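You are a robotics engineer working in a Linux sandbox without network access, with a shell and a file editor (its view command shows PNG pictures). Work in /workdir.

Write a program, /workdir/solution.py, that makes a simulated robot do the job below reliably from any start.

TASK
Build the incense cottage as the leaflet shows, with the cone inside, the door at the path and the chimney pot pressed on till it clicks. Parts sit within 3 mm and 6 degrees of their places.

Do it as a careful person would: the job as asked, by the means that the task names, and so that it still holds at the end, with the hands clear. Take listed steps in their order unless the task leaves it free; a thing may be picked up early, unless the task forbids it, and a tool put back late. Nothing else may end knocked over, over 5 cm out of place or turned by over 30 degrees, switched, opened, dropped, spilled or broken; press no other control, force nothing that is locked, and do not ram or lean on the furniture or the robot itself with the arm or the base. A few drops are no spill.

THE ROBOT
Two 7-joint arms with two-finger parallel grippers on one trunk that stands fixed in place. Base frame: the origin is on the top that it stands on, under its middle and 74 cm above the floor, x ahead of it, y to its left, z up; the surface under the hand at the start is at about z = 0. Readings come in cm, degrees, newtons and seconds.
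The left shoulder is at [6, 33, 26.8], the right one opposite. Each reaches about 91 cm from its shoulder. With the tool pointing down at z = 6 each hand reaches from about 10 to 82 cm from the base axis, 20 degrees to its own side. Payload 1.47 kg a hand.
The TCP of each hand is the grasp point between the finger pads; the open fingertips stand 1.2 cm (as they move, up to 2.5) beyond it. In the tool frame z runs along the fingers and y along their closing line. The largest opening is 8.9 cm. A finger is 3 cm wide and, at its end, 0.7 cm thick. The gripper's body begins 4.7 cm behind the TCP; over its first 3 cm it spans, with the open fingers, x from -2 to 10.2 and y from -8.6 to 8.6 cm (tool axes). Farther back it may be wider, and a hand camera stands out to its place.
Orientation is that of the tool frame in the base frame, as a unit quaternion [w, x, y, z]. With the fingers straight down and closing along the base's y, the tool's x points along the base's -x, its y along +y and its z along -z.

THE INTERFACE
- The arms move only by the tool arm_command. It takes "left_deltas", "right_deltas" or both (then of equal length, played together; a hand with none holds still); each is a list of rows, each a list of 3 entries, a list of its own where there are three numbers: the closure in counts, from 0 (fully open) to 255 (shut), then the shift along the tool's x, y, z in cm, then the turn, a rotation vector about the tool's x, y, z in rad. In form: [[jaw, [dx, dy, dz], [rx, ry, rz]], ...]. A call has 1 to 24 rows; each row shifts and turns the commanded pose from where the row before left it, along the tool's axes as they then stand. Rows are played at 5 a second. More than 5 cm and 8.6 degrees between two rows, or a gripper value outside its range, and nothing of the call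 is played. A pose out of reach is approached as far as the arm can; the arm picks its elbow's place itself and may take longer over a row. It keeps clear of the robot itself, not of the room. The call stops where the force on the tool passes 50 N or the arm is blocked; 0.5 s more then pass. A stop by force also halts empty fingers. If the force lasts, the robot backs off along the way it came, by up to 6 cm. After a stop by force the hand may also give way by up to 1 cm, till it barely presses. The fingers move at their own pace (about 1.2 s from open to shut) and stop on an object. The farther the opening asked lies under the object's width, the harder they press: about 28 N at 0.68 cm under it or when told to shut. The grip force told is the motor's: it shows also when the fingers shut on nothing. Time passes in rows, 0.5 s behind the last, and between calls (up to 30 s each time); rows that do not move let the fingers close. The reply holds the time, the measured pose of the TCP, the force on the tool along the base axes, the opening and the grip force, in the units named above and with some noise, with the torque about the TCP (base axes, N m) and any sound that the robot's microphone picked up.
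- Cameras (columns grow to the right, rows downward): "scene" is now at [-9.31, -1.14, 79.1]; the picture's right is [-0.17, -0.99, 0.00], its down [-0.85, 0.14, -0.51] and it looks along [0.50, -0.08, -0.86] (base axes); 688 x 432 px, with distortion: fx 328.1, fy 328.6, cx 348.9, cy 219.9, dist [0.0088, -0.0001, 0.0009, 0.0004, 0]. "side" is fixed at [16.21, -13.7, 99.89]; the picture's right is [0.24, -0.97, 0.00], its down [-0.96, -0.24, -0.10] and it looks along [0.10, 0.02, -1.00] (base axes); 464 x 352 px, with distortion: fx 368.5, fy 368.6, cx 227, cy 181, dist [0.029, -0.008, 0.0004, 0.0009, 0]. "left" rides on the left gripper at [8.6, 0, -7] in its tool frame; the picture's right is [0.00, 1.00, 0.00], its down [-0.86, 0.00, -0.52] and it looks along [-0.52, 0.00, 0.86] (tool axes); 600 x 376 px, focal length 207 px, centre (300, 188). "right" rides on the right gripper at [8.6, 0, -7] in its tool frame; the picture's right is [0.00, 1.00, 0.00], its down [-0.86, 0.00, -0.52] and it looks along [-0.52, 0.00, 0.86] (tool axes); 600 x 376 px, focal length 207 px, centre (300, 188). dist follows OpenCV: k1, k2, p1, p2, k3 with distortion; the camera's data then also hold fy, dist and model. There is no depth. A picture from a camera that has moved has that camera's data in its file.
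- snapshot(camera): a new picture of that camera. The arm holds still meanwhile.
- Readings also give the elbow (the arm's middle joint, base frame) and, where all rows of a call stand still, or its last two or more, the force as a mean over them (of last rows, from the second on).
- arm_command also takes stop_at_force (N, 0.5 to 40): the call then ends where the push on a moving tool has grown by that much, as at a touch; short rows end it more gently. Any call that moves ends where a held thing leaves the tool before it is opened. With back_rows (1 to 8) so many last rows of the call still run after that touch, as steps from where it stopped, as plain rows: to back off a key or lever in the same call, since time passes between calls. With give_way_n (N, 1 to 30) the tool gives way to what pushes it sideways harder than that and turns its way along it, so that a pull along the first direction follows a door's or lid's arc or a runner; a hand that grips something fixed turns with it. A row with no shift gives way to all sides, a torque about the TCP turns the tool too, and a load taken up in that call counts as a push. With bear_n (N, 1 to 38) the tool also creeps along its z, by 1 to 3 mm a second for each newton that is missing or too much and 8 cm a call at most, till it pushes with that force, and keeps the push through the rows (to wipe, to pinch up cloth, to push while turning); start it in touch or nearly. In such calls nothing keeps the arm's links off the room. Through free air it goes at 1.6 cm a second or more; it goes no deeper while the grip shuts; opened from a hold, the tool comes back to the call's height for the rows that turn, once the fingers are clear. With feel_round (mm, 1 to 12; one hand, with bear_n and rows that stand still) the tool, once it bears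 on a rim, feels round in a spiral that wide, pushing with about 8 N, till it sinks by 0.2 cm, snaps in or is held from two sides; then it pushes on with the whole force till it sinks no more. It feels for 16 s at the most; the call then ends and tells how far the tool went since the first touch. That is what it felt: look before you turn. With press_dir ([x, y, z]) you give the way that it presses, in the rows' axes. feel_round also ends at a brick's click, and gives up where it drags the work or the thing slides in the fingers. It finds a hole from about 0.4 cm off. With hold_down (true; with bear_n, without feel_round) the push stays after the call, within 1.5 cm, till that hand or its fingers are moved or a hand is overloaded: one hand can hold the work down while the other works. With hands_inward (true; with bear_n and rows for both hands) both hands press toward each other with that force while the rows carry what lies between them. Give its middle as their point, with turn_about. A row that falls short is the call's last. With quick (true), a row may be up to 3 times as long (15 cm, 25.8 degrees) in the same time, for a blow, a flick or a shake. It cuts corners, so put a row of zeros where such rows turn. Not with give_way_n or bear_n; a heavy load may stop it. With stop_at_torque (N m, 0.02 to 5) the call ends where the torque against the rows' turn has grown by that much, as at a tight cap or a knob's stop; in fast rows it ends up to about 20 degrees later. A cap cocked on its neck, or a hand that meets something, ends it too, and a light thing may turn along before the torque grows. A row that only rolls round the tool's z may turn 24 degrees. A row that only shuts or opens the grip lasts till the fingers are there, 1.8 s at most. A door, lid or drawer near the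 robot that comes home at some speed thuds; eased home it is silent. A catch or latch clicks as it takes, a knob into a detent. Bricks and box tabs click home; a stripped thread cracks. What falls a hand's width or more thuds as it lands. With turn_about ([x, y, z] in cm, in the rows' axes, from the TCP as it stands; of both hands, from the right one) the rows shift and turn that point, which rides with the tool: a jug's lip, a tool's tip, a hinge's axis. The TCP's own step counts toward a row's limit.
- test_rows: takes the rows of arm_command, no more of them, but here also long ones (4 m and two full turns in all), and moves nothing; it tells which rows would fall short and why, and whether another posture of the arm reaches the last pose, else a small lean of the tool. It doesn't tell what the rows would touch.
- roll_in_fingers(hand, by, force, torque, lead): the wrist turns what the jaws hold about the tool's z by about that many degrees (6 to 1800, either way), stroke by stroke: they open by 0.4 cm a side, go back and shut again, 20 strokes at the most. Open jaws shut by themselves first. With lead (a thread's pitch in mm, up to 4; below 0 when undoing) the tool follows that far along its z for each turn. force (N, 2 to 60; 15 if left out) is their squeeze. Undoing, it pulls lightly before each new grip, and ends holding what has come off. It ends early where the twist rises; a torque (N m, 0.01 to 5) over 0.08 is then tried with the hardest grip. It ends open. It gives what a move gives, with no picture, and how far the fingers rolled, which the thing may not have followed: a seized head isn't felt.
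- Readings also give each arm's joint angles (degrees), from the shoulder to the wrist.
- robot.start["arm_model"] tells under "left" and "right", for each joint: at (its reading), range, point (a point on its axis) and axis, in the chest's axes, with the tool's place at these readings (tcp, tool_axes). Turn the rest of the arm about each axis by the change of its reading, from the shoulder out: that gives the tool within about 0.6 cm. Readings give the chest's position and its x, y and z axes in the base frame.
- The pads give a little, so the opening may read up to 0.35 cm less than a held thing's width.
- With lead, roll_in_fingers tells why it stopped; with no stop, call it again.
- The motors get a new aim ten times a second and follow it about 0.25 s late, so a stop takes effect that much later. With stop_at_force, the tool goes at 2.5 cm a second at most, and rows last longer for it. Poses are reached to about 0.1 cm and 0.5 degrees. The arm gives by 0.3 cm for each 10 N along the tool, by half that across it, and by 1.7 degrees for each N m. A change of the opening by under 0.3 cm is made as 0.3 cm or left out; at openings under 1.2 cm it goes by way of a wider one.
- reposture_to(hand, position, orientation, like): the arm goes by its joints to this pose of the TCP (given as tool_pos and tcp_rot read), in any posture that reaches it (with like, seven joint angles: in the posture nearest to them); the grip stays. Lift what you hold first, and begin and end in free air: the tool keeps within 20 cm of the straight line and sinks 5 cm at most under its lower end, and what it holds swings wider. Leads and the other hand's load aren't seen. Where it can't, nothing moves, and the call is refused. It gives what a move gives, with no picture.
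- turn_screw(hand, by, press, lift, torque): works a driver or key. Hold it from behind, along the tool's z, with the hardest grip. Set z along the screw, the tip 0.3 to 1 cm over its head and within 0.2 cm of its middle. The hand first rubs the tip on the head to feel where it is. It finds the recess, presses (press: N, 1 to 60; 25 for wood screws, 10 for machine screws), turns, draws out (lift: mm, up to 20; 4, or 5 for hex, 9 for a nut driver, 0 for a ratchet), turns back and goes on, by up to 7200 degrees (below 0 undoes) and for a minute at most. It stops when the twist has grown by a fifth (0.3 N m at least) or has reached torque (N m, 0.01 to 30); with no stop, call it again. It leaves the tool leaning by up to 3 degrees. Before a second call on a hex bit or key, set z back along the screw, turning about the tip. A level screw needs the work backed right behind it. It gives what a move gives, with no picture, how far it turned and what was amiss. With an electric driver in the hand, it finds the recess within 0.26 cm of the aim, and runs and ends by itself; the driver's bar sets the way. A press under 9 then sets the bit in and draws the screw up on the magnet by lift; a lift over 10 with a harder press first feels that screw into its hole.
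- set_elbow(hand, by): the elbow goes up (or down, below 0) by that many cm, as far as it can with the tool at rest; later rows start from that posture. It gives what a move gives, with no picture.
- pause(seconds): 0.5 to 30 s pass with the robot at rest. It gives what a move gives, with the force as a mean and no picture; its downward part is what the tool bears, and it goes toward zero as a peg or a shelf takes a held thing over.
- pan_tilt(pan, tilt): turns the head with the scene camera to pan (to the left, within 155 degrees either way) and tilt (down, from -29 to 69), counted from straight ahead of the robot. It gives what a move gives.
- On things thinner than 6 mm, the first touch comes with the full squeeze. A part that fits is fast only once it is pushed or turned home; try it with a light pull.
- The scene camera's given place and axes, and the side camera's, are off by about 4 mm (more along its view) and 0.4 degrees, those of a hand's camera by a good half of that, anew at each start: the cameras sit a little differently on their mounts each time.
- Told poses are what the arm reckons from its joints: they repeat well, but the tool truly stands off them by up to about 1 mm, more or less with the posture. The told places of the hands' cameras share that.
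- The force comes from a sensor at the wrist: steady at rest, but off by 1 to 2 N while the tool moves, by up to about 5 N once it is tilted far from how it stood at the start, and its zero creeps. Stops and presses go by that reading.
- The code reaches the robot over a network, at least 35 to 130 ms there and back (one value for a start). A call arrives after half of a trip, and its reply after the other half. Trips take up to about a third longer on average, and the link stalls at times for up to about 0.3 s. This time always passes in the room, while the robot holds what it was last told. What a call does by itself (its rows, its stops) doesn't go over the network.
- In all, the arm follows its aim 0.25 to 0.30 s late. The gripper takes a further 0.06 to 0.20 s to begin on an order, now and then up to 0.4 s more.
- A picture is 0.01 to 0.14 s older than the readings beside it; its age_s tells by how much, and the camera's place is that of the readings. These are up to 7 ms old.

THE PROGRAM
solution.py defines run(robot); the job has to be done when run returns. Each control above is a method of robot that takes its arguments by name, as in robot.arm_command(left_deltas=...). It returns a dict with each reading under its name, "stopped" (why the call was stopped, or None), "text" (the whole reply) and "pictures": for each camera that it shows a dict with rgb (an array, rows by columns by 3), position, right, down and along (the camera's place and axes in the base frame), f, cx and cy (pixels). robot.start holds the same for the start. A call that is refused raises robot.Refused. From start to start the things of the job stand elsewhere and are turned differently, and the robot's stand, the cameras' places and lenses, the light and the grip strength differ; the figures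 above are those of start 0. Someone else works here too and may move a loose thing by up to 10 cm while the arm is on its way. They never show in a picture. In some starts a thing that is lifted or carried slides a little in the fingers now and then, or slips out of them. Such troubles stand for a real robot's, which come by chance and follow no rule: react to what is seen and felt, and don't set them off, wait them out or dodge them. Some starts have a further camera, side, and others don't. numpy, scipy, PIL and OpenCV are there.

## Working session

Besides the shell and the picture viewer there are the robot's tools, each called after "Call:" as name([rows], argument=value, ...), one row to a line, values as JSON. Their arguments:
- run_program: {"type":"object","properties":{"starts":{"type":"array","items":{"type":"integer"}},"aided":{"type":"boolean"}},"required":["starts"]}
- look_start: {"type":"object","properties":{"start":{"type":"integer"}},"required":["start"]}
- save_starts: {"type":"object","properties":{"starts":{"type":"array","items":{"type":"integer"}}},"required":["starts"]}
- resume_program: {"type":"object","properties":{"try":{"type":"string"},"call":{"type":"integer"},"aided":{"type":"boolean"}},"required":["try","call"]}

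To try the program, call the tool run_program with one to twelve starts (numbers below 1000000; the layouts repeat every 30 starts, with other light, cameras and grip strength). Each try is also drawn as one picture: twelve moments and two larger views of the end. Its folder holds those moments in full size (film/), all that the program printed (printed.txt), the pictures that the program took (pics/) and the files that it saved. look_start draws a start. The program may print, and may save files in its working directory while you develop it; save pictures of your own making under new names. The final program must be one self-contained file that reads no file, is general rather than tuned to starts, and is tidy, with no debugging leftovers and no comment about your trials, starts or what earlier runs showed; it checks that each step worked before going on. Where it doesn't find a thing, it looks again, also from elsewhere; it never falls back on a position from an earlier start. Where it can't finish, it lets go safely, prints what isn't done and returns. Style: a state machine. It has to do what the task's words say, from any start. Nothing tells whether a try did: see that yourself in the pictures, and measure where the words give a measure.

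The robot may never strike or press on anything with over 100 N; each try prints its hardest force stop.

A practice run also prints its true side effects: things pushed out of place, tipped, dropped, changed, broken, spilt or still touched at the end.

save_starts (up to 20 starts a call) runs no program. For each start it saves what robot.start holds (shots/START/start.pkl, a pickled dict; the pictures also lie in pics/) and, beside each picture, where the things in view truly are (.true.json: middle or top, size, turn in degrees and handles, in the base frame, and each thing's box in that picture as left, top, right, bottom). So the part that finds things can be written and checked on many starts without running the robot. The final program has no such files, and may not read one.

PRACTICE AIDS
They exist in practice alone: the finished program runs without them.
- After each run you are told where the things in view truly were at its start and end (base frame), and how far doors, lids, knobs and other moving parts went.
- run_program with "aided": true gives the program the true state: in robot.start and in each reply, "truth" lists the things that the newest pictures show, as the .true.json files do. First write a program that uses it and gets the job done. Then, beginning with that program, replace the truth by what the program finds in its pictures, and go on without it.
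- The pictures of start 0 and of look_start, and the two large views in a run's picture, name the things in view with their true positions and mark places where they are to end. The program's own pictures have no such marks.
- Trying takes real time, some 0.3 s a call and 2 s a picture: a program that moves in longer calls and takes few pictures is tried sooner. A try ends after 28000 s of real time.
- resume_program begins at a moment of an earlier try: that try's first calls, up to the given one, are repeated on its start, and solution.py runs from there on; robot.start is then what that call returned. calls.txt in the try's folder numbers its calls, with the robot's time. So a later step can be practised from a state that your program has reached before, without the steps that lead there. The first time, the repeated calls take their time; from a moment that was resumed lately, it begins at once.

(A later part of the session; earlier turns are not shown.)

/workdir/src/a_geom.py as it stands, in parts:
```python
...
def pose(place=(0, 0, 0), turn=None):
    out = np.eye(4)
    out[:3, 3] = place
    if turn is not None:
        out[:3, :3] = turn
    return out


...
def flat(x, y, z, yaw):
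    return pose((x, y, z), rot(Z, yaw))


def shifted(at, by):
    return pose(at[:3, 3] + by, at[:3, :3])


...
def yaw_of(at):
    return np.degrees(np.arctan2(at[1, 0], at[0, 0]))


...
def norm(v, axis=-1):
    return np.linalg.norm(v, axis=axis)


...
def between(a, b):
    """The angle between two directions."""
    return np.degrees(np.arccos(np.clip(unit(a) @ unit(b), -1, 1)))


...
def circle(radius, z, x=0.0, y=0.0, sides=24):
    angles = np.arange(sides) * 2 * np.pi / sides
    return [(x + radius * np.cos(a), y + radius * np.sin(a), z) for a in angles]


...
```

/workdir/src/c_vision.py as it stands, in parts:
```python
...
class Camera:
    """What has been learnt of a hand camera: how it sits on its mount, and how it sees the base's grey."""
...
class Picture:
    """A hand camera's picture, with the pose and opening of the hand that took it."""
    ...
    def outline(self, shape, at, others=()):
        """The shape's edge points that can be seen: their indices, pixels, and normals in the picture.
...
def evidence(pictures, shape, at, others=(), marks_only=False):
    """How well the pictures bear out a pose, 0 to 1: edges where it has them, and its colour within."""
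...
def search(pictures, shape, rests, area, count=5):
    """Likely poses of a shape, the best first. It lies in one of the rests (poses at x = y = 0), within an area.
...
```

View /workdir/view/a.png

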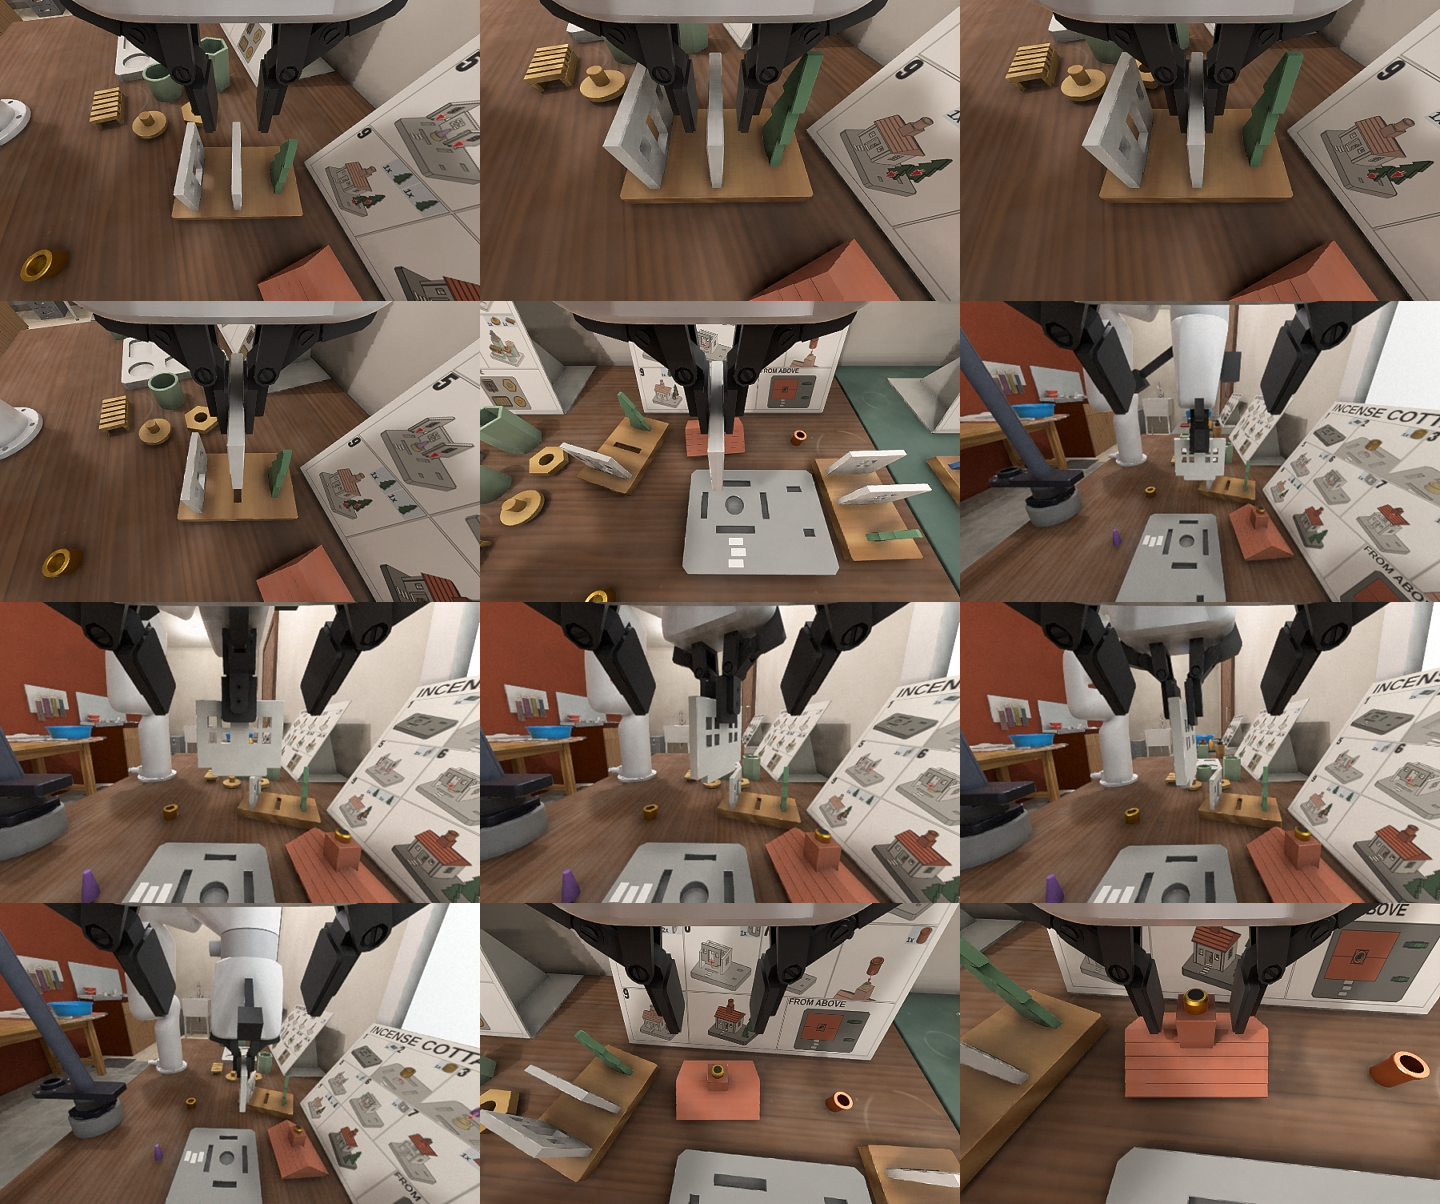

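```bash
cd /workdir && python3 - <<'E'
import json,glob,pickle,numpy as np
for s in range(30):
    th={}
    for f in glob.glob(f'shots/{s}/pics/*.true.json'):
        for t in json.load(open(f))['things']: th[t['name']]=t
    o='%2d '%s
    for n in ['cottage base','burner cup','incense cone','short fir','chimney pot','cottage roof','tall fir','cottage leaflet']:
        if n in th:
            c=np.array(th[n]['centre'][:2]); o+='%s(%4.0f,%4.0f) R%2.0f L%2.0f | '%(n.split()[1][:4],*c,np.linalg.norm(c-[6,-33]),np.linalg.norm(c-[6,33]))
        else: o+='%s ?                   | '%n.split()[1][:4]
    print(o)
st=pickle.load(open('shots/0/start.pkl','rb')); print(st['arm_model'])
E
```

```text
 0 base(  32, -14) R32 L54 | cup(  22,   7) R43 L30 | cone(  19,  -9) R27 L44 | fir(  29, -32) R23 L69 | pot(  47, -24) R42 L71 | roof(  48,  -7) R49 L58 | fir(  50,   8) R60 L50 | leaf(  65, -12) R63 L74 | 
 1 base(  32, -14) R32 L54 | cup(  15, -16) R20 L49 | cone(  40,  11) R55 L40 | fir(  38, -32) R32 L72 | pot(  48, -21) R44 L68 | roof(  50,  -6) R52 L59 | fir(  32,   7) R48 L37 | leaf ?                   | 
 2 base(  36, -18) R33 L60 | cup(  22, -38) R17 L72 | cone(  21, -20) R20 L55 | fir(  30, -38) R25 L75 | pot(  49, -26) R43 L73 | roof(  50, -13) R49 L64 | fir(  35,   5) R48 L40 | leaf ?                   | 
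 3 base(  30, -12) R32 L51 | cup(  17,  -7) R28 L41 | cone(  11,  -9) R24 L43 | fir(  28, -34) R22 L70 | pot(  44, -20) R40 L65 | roof(  45,  -7) R46 L56 | fir(  29,  10) R49 L32 | leaf(  60, -12) R58 L70 | 
 4 base(  33, -12) R34 L52 | cup(  20, -23) R17 L58 | cone(  16,  -5) R30 L39 | fir(  29, -32) R23 L69 | pot(  48, -31) R42 L77 | roof(  48, -16) R45 L64 | fir(  47,   6) R57 L49 | leaf(  64, -12) R62 L74 | 
 5 base(  32, -12) R33 L52 | cup(  49,  12) R62 L48 | cone(  46, -26) R41 L71 | fir(  28, -32) R22 L69 | pot(  51, -22) R47 L71 | roof(  49,  -6) R50 L58 | fir(  37,  13) R55 L37 | leaf ?                   | 
 6 base(  29, -12) R31 L51 | cup(   8, -20) R13 L53 | cone(  14,  -4) R30 L37 | fir(  26, -34) R20 L70 | pot(  47, -26) R41 L71 | roof(  46,  -8) R47 L57 | fir(  36,   8) R51 L40 | leaf(  60, -12) R58 L70 | 
 7 base(  36, -12) R37 L54 | cup(  18, -29) R13 L64 | cone(  19, -16) R21 L51 | fir(  32, -31) R27 L69 | pot(  51, -26) R46 L74 | roof(  50,  -8) R51 L61 | fir(  43,  11) R57 L43 | leaf ?                   | 
 8 base(  30, -13) R32 L52 | cup(  51,   7) R60 L52 | cone(  14, -13) R21 L47 | fir(  27, -34) R21 L70 | pot(  44, -20) R40 L65 | roof(  50,  -8) R50 L60 | fir(  33,   8) R49 L37 | leaf(  65, -12) R63 L74 | 
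 9 base(  34, -11) R36 L52 | cup(  20, -16) R22 L51 | cone(  15, -26) R12 L59 | fir(  22, -33) R16 L68 | pot(  49, -22) R45 L70 | roof(  49, -11) R48 L62 | fir(  37,  12) R54 L38 | leaf ?                   | 
10 base(  31, -23) R27 L61 | cup(  18, -35) R12 L69 | cone(  12, -15) R19 L48 | fir(  33, -42) R29 L80 | pot(  51, -34) R45 L80 | roof(  50, -17) R47 L66 | fir(  40,   0) R47 L47 | leaf(  65, -22) R60 L81 | 
11 base(  34, -11) R36 L53 | cup(  46,   3) R54 L51 | cone(  29,   3) R43 L38 | fir(  23, -33) R17 L68 | pot(  44, -31) R38 L74 | roof(  50,  -9) R50 L61 | fir(  43,  12) R58 L42 | leaf(  65, -12) R63 L74 | 
12 base(  35, -13) R35 L54 | cup(  20,  -9) R27 L45 | cone(  15, -12) R23 L46 | fir(  22, -34) R16 L69 | pot(  49, -24) R44 L71 | roof(  50, -14) R48 L64 | fir(  40,  11) R55 L41 | leaf(  65, -12) R63 L74 | 
13 base(  35, -11) R37 L53 | cup(  20,   9) R45 L27 | cone(  20,   5) R40 L32 | fir(  25, -30) R19 L65 | pot(  50, -27) R44 L74 | roof(  50,  -8) R50 L60 | fir(  41,   8) R54 L43 | leaf(  65, -12) R63 L74 | 
14 base(  35, -13) R36 L54 | cup(  23,   6) R42 L32 | cone(  22, -28) R16 L63 | fir(  28, -32) R22 L69 | pot(  47, -35) R41 L79 | roof(  50,  -8) R51 L60 | fir(  42,   8) R54 L43 | leaf ?                   | 
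15 base(  36, -12) R37 L54 | cup(  21, -12) R26 L47 | cone(  27,   1) R40 L38 | fir(  34, -33) R28 L72 | pot(  50, -21) R46 L70 | roof(  50,  -8) R51 L61 | fir(  40,   9) R54 L41 | leaf(  65, -12) R63 L74 | 
16 base(  28, -18) R27 L56 | cup(  12, -26) R 9 L59 | cone(  10, -18) R16 L51 | fir(  26, -38) R20 L73 | pot(  42, -31) R36 L73 | roof(  44, -14) R43 L60 | fir(  26,  -0) R38 L38 | leaf(  60, -17) R56 L74 | 
17 base(  35, -11) R36 L52 | cup(  20,   7) R43 L29 | cone(  22, -27) R17 L62 | fir(  34, -34) R28 L72 | pot(  49, -20) R45 L68 | roof(  50,  -8) R51 L61 | fir(  45,   8) R57 L46 | leaf ?                   | 
18 base(  32, -12) R33 L52 | cup(  28,  17) R55 L27 | cone(  14, -17) R18 L50 | fir(  28, -33) R22 L70 | pot(  46, -21) R41 L67 | roof(  48,  -9) R48 L59 | fir(  40,   6) R52 L44 | leaf(  65,  -9) R64 L73 | 
19 base(  33, -11) R35 L52 | cup(  13, -25) R10 L59 | cone(  15, -13) R22 L47 | fir(  29, -30) R23 L68 | pot(  49, -23) R45 L71 | roof(  50,  -7) R51 L59 | fir(  37,   8) R51 L40 | leaf ?                   | 
20 base(  32, -26) R27 L64 | cup(   8, -43) R10 L76 | cone(  19, -28) R14 L63 | fir(  29, -49) R28 L85 | pot(  43, -35) R37 L77 | roof(  46, -23) R41 L69 | fir(  41,  -4) R45 L51 | leaf ?                   | 
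21 base(  35, -19) R33 L60 | cup(  46, -41) R41 L84 | cone(  23, -21) R21 L56 | fir(  27, -38) R21 L74 | pot(  49, -32) R43 L78 | roof(  50, -13) R49 L64 | fir(  49,   5) R57 L51 | leaf(  65, -17) R61 L77 | 
22 base(  33, -12) R34 L52 | cup(  20, -16) R22 L51 | cone(  14,  -3) R31 L37 | fir(  26, -32) R20 L68 | pot(  50, -23) R45 L71 | roof(  48, -10) R48 L60 | fir(  44,  13) R59 L43 | leaf ?                   | 
23 base(  34, -13) R35 L54 | cup(  20,  -1) R34 L37 | cone(  15, -18) R17 L52 | fir(  23, -33) R17 L68 | pot(  47, -26) R42 L72 | roof(  50,  -9) R50 L61 | fir(  38,   8) R52 L40 | leaf ?                   | 
24 base(  33, -22) R30 L61 | cup(  52,  -2) R55 L58 | cone(  21, -19) R20 L54 | fir(  30, -43) R26 L80 | pot(  50, -34) R44 L80 | roof(  50, -18) R47 L68 | fir(  39,  -4) R44 L49 | leaf ?                   | 
25 base(  31, -13) R32 L52 | cup(  13, -14) R20 L48 | cone(  20, -25) R16 L60 | fir(  25, -34) R19 L69 | pot(  43, -23) R38 L68 | roof(  45, -11) R45 L59 | fir(  39,   6) R51 L43 | leaf(  60, -12) R58 L70 | 
26 base(  37, -12) R38 L54 | cup(  19, -13) R24 L48 | cone(  26,  -9) R32 L46 | fir(  24, -30) R18 L65 | pot(  42, -28) R36 L71 | roof(  50,  -8) R51 L61 | fir(  48,   8) R58 L49 | leaf(  65, -12) R63 L74 | 
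27 base(  36, -12) R37 L54 | cup(  21, -14) R24 L50 | cone(  13, -22) R13 L55 | fir(  19, -31) R13 L65 | pot(  48, -24) R43 L71 | roof(  50,  -8) R51 L61 | fir(  32,  11) R51 L34 | leaf(  65, -12) R63 L74 | 
28 base(  37, -13) R37 L55 | cup(  25,  -2) R36 L40 | cone(  19, -26) R14 L61 | fir(  32, -31) R26 L69 | pot(  49, -36) R43 L81 | roof(  50,  -8) R51 L61 | fir(  41,   9) R55 L42 | leaf(  65, -12) R63 L74 | 
29 base(  35, -11) R36 L52 | cup(  14,  -8) R27 L41 | cone(  20, -24) R16 L58 | fir(  28, -30) R22 L66 | pot(  49, -25) R44 L73 | roof(  50,  -7) R51 L59 | fir(  42,  11) R57 L42 | leaf ?                   | 
{'left': {'at': [20.55, 14.22, 19.57, 81.84, -4.73, 84.84, -139.95], 'range': [[-175.0, 175.0], [-116.0, 118.0], [-175.0, 175.0], [-3.0, 181.0], [-175.0, 175.0], [-95.0, 178.0], [-175.0, 175.0]], 'point': [[6.0, 33.0, 0.0], [6.0, 33.0, 0.0], [12.74, 30.47, 28.41], [16.61, 27.14, 27.19], [43.7, 5.26, 31.74], [43.7, 5.26, 31.74], [49.5, 0.39, 22.03]], 'axis': [[0.0, 0.0, -1.0], [0.351, 0.9364, 0.0], [-0.23, 0.0862, -0.9694], [0.6347, 0.7684, -0.0823], [-0.7629, 0.64, 0.0916], [0.6427, 0.7661, -0.0001], [0.0014, -0.001, 1.0]], 'slides': [False, False, False, False, False, False, False], 'tcp': [49.48, 0.4, 7.05], 'tool_axes': [[-1.0, -0.001, 0.0014], [-0.001, 1.0, 0.001], [-0.0014, 0.001, -1.0]]}, 'right': {'at': [-50.63, -33.07, 30.83, 125.22, 16.33, 84.25, 154.28], 'range': [[-175.0, 175.0], [-116.0, 118.0], [-175.0, 175.0], [-3.0, 181.0], [-175.0, 175.0], [-95.0, 178.0], [-175.0, 175.0]], 'point': [[6.0, -33.0, 0.0], [6.0, -33.0, 0.0], [-4.14, -20.64, 24.56], [0.34, -21.86, 27.02], [32.65, -35.02, 30.97], [32.65, -35.02, 30.97], [39.49, -38.32, 21.27]], 'axis': [[0.0, 0.0, 1.0], [0.773, 0.6344, 0.0], [-0.3461, 0.4218, 0.838], [0.3914, 0.8767, -0.2796], [0.8962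, -0.4322, -0.1006], [0.4344, 0.9007, 0.0001], [-0.0004, 0.0003, -1.0]], 'slides': [False, False, False, False, False, False, False], 'tcp': [39.48, -38.31, 6.29], 'tool_axes': [[-1.0, 0.0004, 0.0004], [0.0004, 1.0, 0.0003], [-0.0004, 0.0003, -1.0]]}}
```

Call:
look_start(start=20)

```text
time_s: 0.0
left_tool_pos: [38.7, -6.04, 31.26]
left_tcp_rot: [0.0, 0.0, 1.0, 0.0]
left_ft_force: [0.0, 0.0, 0.0]
left_wrist_torque: [0.0, 0.0, 0.0]
left_opening: 8.89
left_grip_force: 0.0
left_joint angles: [44.9, 5.9, 5.4, 96.0, -0.6, 78.2, -129.5]
left_elbow: [11.5, 26.82, 55.4]
right_tool_pos: [18.61, -71.0, 26.37]
right_tcp_rot: [-0.002, -0.003, 1.0, -0.001]
right_ft_force: [0.0, 0.0, 0.0]
right_wrist_torque: [0.0, 0.0, 0.0]
right_opening: 8.89
right_grip_force: 0.0
right_joint angles: [-70.6, -14.5, -0.8, 126.1, -0.5, 68.4, 108.4]
right_elbow: [5.2, -30.89, 56.49]
chest position: [0.0, 0.0, 26.79]
chest axes: [[1.0, 0.0, 0.0], [0.0, 1.0, 0.0], [0.0, 0.0, 1.0]]
head pan, tilt: [-49.8, 54.4]
pictures: runs/009_start20/pics/000_scene.png, runs/009_start20/pics/000_right.png, runs/009_start20/pics/000_left.png, runs/009_start20/pics/000_side.png
```

View /workdir/runs/009_start20/pics/000_scene.png

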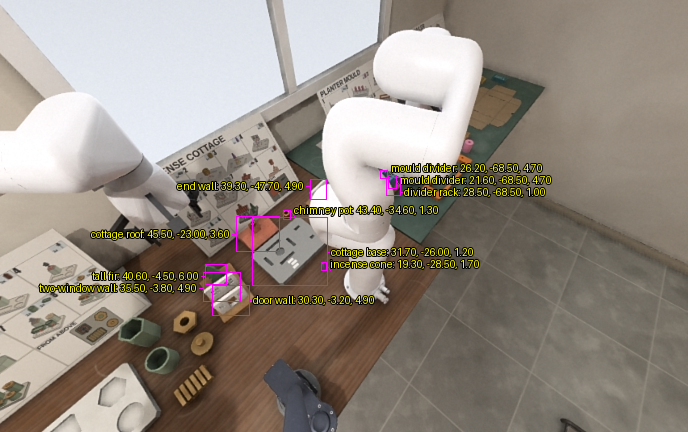

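View /workdir/runs/009_start20/pics/000_side.png

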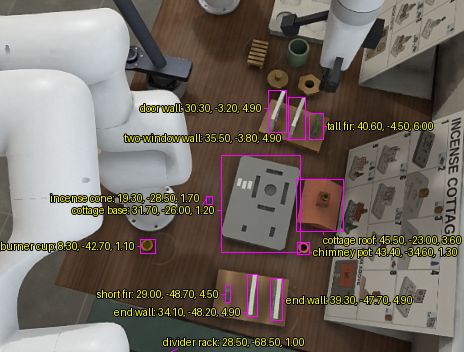

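```bash
cd /workdir && cat > dev/lib.py <<'E'
"""Loads the sources into one namespace for offline work."""
import glob,json,pickle,sys,time,os
os.chdir('/workdir')
for _f in sorted(glob.glob('/workdir/src/*.py')):
    exec(compile(open(_f).read(),_f,'exec'))
SH={'cottage base':(BASE,0),'door wall':(DOOR_WALL,2),'two-window wall':(WINDOW_WALL,2),'end wall':(END_WALL,2),'tall fir':(TALL_FIR,2),'short fir':(SHORT_FIR,2),'burner cup':(CUP,0),'incense cone':(CONE,0),'cottage roof':(ROOF,0),'chimney pot':(POT,0)}
def truth(s):
    th={}
    for f in glob.glob(f'/workdir/shots/{s%30}/pics/*.true.json'):
        for t in json.load(open(f))['things']: th[(t['name'],tuple(t['centre']))]=t
    out=[(t['name'],SH[t['name']][0],flat(*t['centre'][:2],SH[t['name']][1],t['yaw'])) for t in th.values() if t['name'] in SH]
    for n,_,at in list(out):
        if n=='two-window wall': out.append(('rack',RACK,shifted(at,[0,0,-2])))
        if n=='short fir': out.append(('rack',RACK,at@pose([0,5.2,-2])))
    return out
def tool_of(r,h):
    w,x,y,z=r[h+'_tcp_rot']; return pose(r[h+'_tool_pos'],Rotation.from_quat([x,y,z,w]).as_matrix())
def draw(p,things,scale=2,col=(0,255,0),im=None,others=()):
    if im is None: im=cv2.resize(np.clip(p.rgb,0,255).astype(np.uint8)[...,::-1],None,fx=scale,fy=scale,interpolation=cv2.INTER_CUBIC)
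    for sh,at in things:
        i,px,n,rim=p.outline(sh,at,others)
        for q in px: cv2.circle(im,tuple(np.int32(np.round(((q+.5)*scale-.5)*8))),4,col,-1,cv2.LINE_AA,3)
    return im
def mont(ims,cols,flip=True):
    ims=[i[::-1,::-1] if flip else i for i in ims]
    h=max(i.shape[0] for i in ims); w=max(i.shape[1] for i in ims)
    out=np.zeros(((len(ims)+cols-1)//cols*h,cols*w,3),np.uint8)
    for k,i in enumerate(ims): out[k//cols*h:k//cols*h+i.shape[0],k%cols*w:k%cols*w+i.shape[1]]=i
    return out
def show(at): return '(%.2f %.2f %.2f yaw %.1f tilt %.1f)'%(*at[:3,3],yaw_of(at),between(at[:3,2],Z))
def load(run):
    return pickle.load(open(glob.glob(f'/workdir/runs/{run}*/rec.pkl')[0],'rb'))
def picture(d,camera=None):
    if camera is None:
        camera=Camera(); camera.correction=d['correction']; camera.grey=d['grey']; camera.calibrated=d['calibrated']
    return Picture(d['data'],camera,d['tool'],d['opening'])
E
cat > dev/t1.py <<'E'
exec(open('/workdir/dev/lib.py').read())
for s in range(0,30):
    st=pickle.load(open(f'shots/{s}/start.pkl','rb')); T=truth(s)
    p=Picture(st['pictures']['left'],Camera(),tool_of(st,'left'),8.9)
    t=time.time()
    c=search([p],BASE,[flat(0,0,0,y) for y in range(0,180,10)],((5,65),(-55,35)),3)
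    t1=time.time()-t
    res=[]
    for at in c:
        for k in (0,180):
            a=fit([p],BASE,at@flat(0,0,0,k)); res.append((evidence([p],BASE,a),evidence([p],BASE,a,marks_only=True),a))
    res.sort(key=lambda r:-r[0])
    tb=[a for n,_,a in T if n=='cottage base'][0]
    print(s,'%.1f %.1f'%(t1,time.time()-t),show(tb),[('%.2f %.2f'%r[:2],show(r[2])) for r in res[:2]])
E
python3 dev/t1.py
```

```text
0 0.2 0.4 (32.20 -13.90 0.00 yaw -90.0 tilt 0.0) [('0.40 0.29', '(62.89 34.36 -0.00 yaw -14.4 tilt 0.0)'), ('0.39 0.26', '(63.32 34.21 -0.00 yaw 165.5 tilt 0.0)')]
1 0.3 0.4 (32.20 -13.90 0.00 yaw -87.0 tilt 0.0) [('0.93 1.00', '(32.50 -13.78 -0.13 yaw -87.1 tilt 0.0)'), ('0.42 0.07', '(32.52 -13.79 -0.08 yaw 92.9 tilt 0.0)')]
2 0.3 0.4 (35.90 -18.50 0.00 yaw -87.0 tilt 0.0) [('0.93 1.00', '(35.80 -18.56 0.05 yaw -86.6 tilt 0.0)'), ('0.39 0.27', '(35.82 -22.50 0.01 yaw -89.1 tilt 0.0)')]
3 0.2 0.3 (30.30 -12.00 0.00 yaw -92.0 tilt 0.0) [('0.37 0.31', '(57.97 0.91 0.00 yaw -90.0 tilt 0.0)'), ('0.31 0.20', '(57.97 1.08 -0.01 yaw 89.9 tilt 0.0)')]
4 0.2 0.3 (32.70 -11.60 0.00 yaw -92.0 tilt 0.0) [('0.26 0.21', '(64.90 34.94 -0.00 yaw -121.5 tilt 0.0)'), ('0.24 0.18', '(63.32 33.88 0.00 yaw -6.7 tilt 0.0)')]
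5 0.3 0.3 (32.10 -12.40 0.00 yaw -88.0 tilt 0.0) [('1.00 1.00', '(32.10 -12.35 -0.08 yaw -88.0 tilt 0.0)'), ('0.49 0.08', '(32.10 -12.33 -0.06 yaw 92.0 tilt 0.0)')]
6 0.3 0.4 (29.00 -12.00 0.00 yaw -90.0 tilt 0.0) [('0.29 0.16', '(58.66 34.19 -0.00 yaw -13.7 tilt 0.0)'), ('0.27 0.25', '(57.63 34.93 0.00 yaw 8.7 tilt 0.0)')]
7 0.3 0.4 (36.00 -12.00 0.00 yaw -90.0 tilt 0.0) [('1.00 1.00', '(36.19 -12.02 -0.02 yaw -90.1 tilt 0.0)'), ('0.48 0.06', '(36.19 -12.01 -0.00 yaw 89.9 tilt 0.0)')]
8 0.2 0.3 (30.50 -12.80 0.00 yaw 80.0 tilt 0.0) [('0.45 0.46', '(61.93 -0.03 -0.01 yaw -87.0 tilt 0.0)'), ('0.38 0.39', '(61.72 -0.05 -0.00 yaw 90.9 tilt 0.0)')]
9 0.2 0.3 (34.20 -10.80 0.00 yaw -92.0 tilt 0.0) [('1.00 1.00', '(34.43 -10.75 0.08 yaw -91.6 tilt 0.0)'), ('0.49 0.08', '(34.42 -10.75 0.07 yaw 88.5 tilt 0.0)')]
10 0.2 0.3 (30.80 -22.80 0.00 yaw -95.0 tilt 0.0) [('0.25 0.27', '(64.09 24.04 0.01 yaw 179.9 tilt 0.0)'), ('0.25 0.25', '(63.68 25.55 0.00 yaw -170.3 tilt 0.0)')]
11 0.2 0.3 (34.50 -11.30 0.00 yaw -95.0 tilt 0.0) [('0.92 1.00', '(34.50 -11.10 -0.06 yaw -95.2 tilt 0.0)'), ('0.52 0.48', '(62.88 0.61 -0.00 yaw -89.9 tilt 0.0)')]
12 0.3 0.4 (34.70 -13.30 0.00 yaw -95.0 tilt 0.0) [('1.00 1.00', '(34.61 -12.95 -0.08 yaw -95.4 tilt 0.0)'), ('0.39 0.27', '(63.45 35.48 -0.00 yaw 0.3 tilt 0.0)')]
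13 0.2 0.3 (35.10 -10.90 0.00 yaw -87.0 tilt 0.0) [('0.42 0.29', '(36.55 -10.81 0.02 yaw -88.5 tilt 0.0)'), ('0.41 0.44', '(63.80 33.88 -0.01 yaw -177.6 tilt 0.0)')]
14 0.4 0.5 (35.30 -12.90 0.00 yaw -96.0 tilt 0.0) [('1.00 1.00', '(35.48 -12.72 -0.05 yaw -95.7 tilt 0.0)'), ('0.51 0.12', '(35.49 -12.71 -0.04 yaw 84.4 tilt 0.0)')]
15 0.3 0.4 (36.00 -12.00 0.00 yaw -90.0 tilt 0.0) [('0.91 1.00', '(35.86 -11.85 -0.01 yaw -89.9 tilt 0.0)'), ('0.57 0.50', '(62.97 -0.32 -0.00 yaw -88.4 tilt 0.0)')]
16 0.2 0.4 (28.30 -18.30 0.00 yaw -93.0 tilt 0.0) [('0.34 0.24', '(59.24 28.89 -0.00 yaw 165.9 tilt 0.0)'), ('0.32 0.30', '(59.33 30.87 -0.00 yaw -177.4 tilt 0.0)')]
17 0.3 0.4 (34.90 -10.80 0.00 yaw -97.0 tilt 0.0) [('1.00 1.00', '(34.63 -10.71 0.07 yaw -97.0 tilt 0.0)'), ('0.47 0.51', '(62.59 1.07 -0.00 yaw -83.3 tilt 0.0)')]
18 0.2 0.3 (32.00 -12.30 0.00 yaw -94.0 tilt 0.0) [('0.50 0.46', '(63.13 4.08 -0.01 yaw -90.2 tilt 0.0)'), ('0.40 0.28', '(63.15 4.07 -0.01 yaw 89.6 tilt 0.0)')]
19 0.3 0.4 (33.10 -11.00 0.00 yaw -101.0 tilt 0.0) [('1.00 1.00', '(33.00 -11.00 0.12 yaw -100.8 tilt 0.0)'), ('0.36 0.08', '(32.96 -10.91 0.04 yaw 79.2 tilt 0.0)')]
20 0.4 0.5 (31.70 -26.00 0.00 yaw -90.0 tilt 0.0) [('0.95 1.00', '(31.52 -25.74 0.00 yaw -90.3 tilt 0.0)'), ('0.45 0.06', '(31.52 -25.74 0.01 yaw 89.6 tilt 0.0)')]
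21 0.2 0.3 (35.40 -18.80 0.00 yaw -85.0 tilt 0.0) [('0.34 0.33', '(36.04 -18.36 0.00 yaw -91.4 tilt 0.0)'), ('0.31 0.18', '(35.71 -22.40 0.01 yaw -85.1 tilt 0.0)')]
22 0.2 0.3 (32.70 -12.00 0.00 yaw -92.0 tilt 0.0) [('0.37 0.24', '(65.30 -51.90 0.00 yaw 92.5 tilt 0.0)'), ('0.28 0.25', '(34.80 -11.75 0.00 yaw -106.5 tilt 0.0)')]
23 0.3 0.4 (34.20 -12.90 0.00 yaw -84.0 tilt 0.0) [('1.00 1.00', '(34.27 -12.49 0.09 yaw -83.8 tilt 0.0)'), ('0.49 0.08', '(34.26 -12.46 0.08 yaw 96.2 tilt 0.0)')]
24 0.2 0.3 (33.40 -22.00 0.00 yaw -96.0 tilt 0.0) [('0.41 0.43', '(62.36 -10.86 0.01 yaw -85.0 tilt 0.0)'), ('0.38 0.34', '(62.39 -11.25 0.01 yaw 94.9 tilt 0.0)')]
25 0.3 0.4 (30.90 -13.00 0.00 yaw -93.0 tilt 0.0) [('0.26 0.14', '(58.56 33.77 0.00 yaw -14.5 tilt 0.0)'), ('0.24 0.10', '(59.16 33.61 0.00 yaw 165.5 tilt 0.0)')]
26 0.3 0.4 (36.80 -11.60 0.00 yaw -90.0 tilt 0.0) [('0.54 0.46', '(37.54 -11.32 0.01 yaw -89.4 tilt 0.0)'), ('0.38 0.11', '(37.85 -11.38 -0.02 yaw 90.0 tilt 0.0)')]
27 0.2 0.3 (36.30 -12.00 0.00 yaw -91.0 tilt 0.0) [('0.30 0.23', '(63.31 35.08 -0.00 yaw -176.7 tilt 0.0)'), ('0.30 0.24', '(63.06 35.12 -0.00 yaw 3.7 tilt 0.0)')]
28 0.2 0.3 (36.60 -12.90 0.00 yaw -89.0 tilt 0.0) [('0.41 0.25', '(37.72 -12.87 0.01 yaw -91.1 tilt 0.0)'), ('0.37 0.39', '(61.42 0.78 0.00 yaw -80.4 tilt 0.0)')]
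29 0.2 0.3 (34.60 -10.80 0.00 yaw -86.0 tilt 0.0) [('1.00 1.00', '(34.59 -10.43 -0.01 yaw -85.8 tilt 0.0)'), ('0.47 0.05', '(34.59 -10.41 0.00 yaw 94.2 tilt 0.0)')]
```

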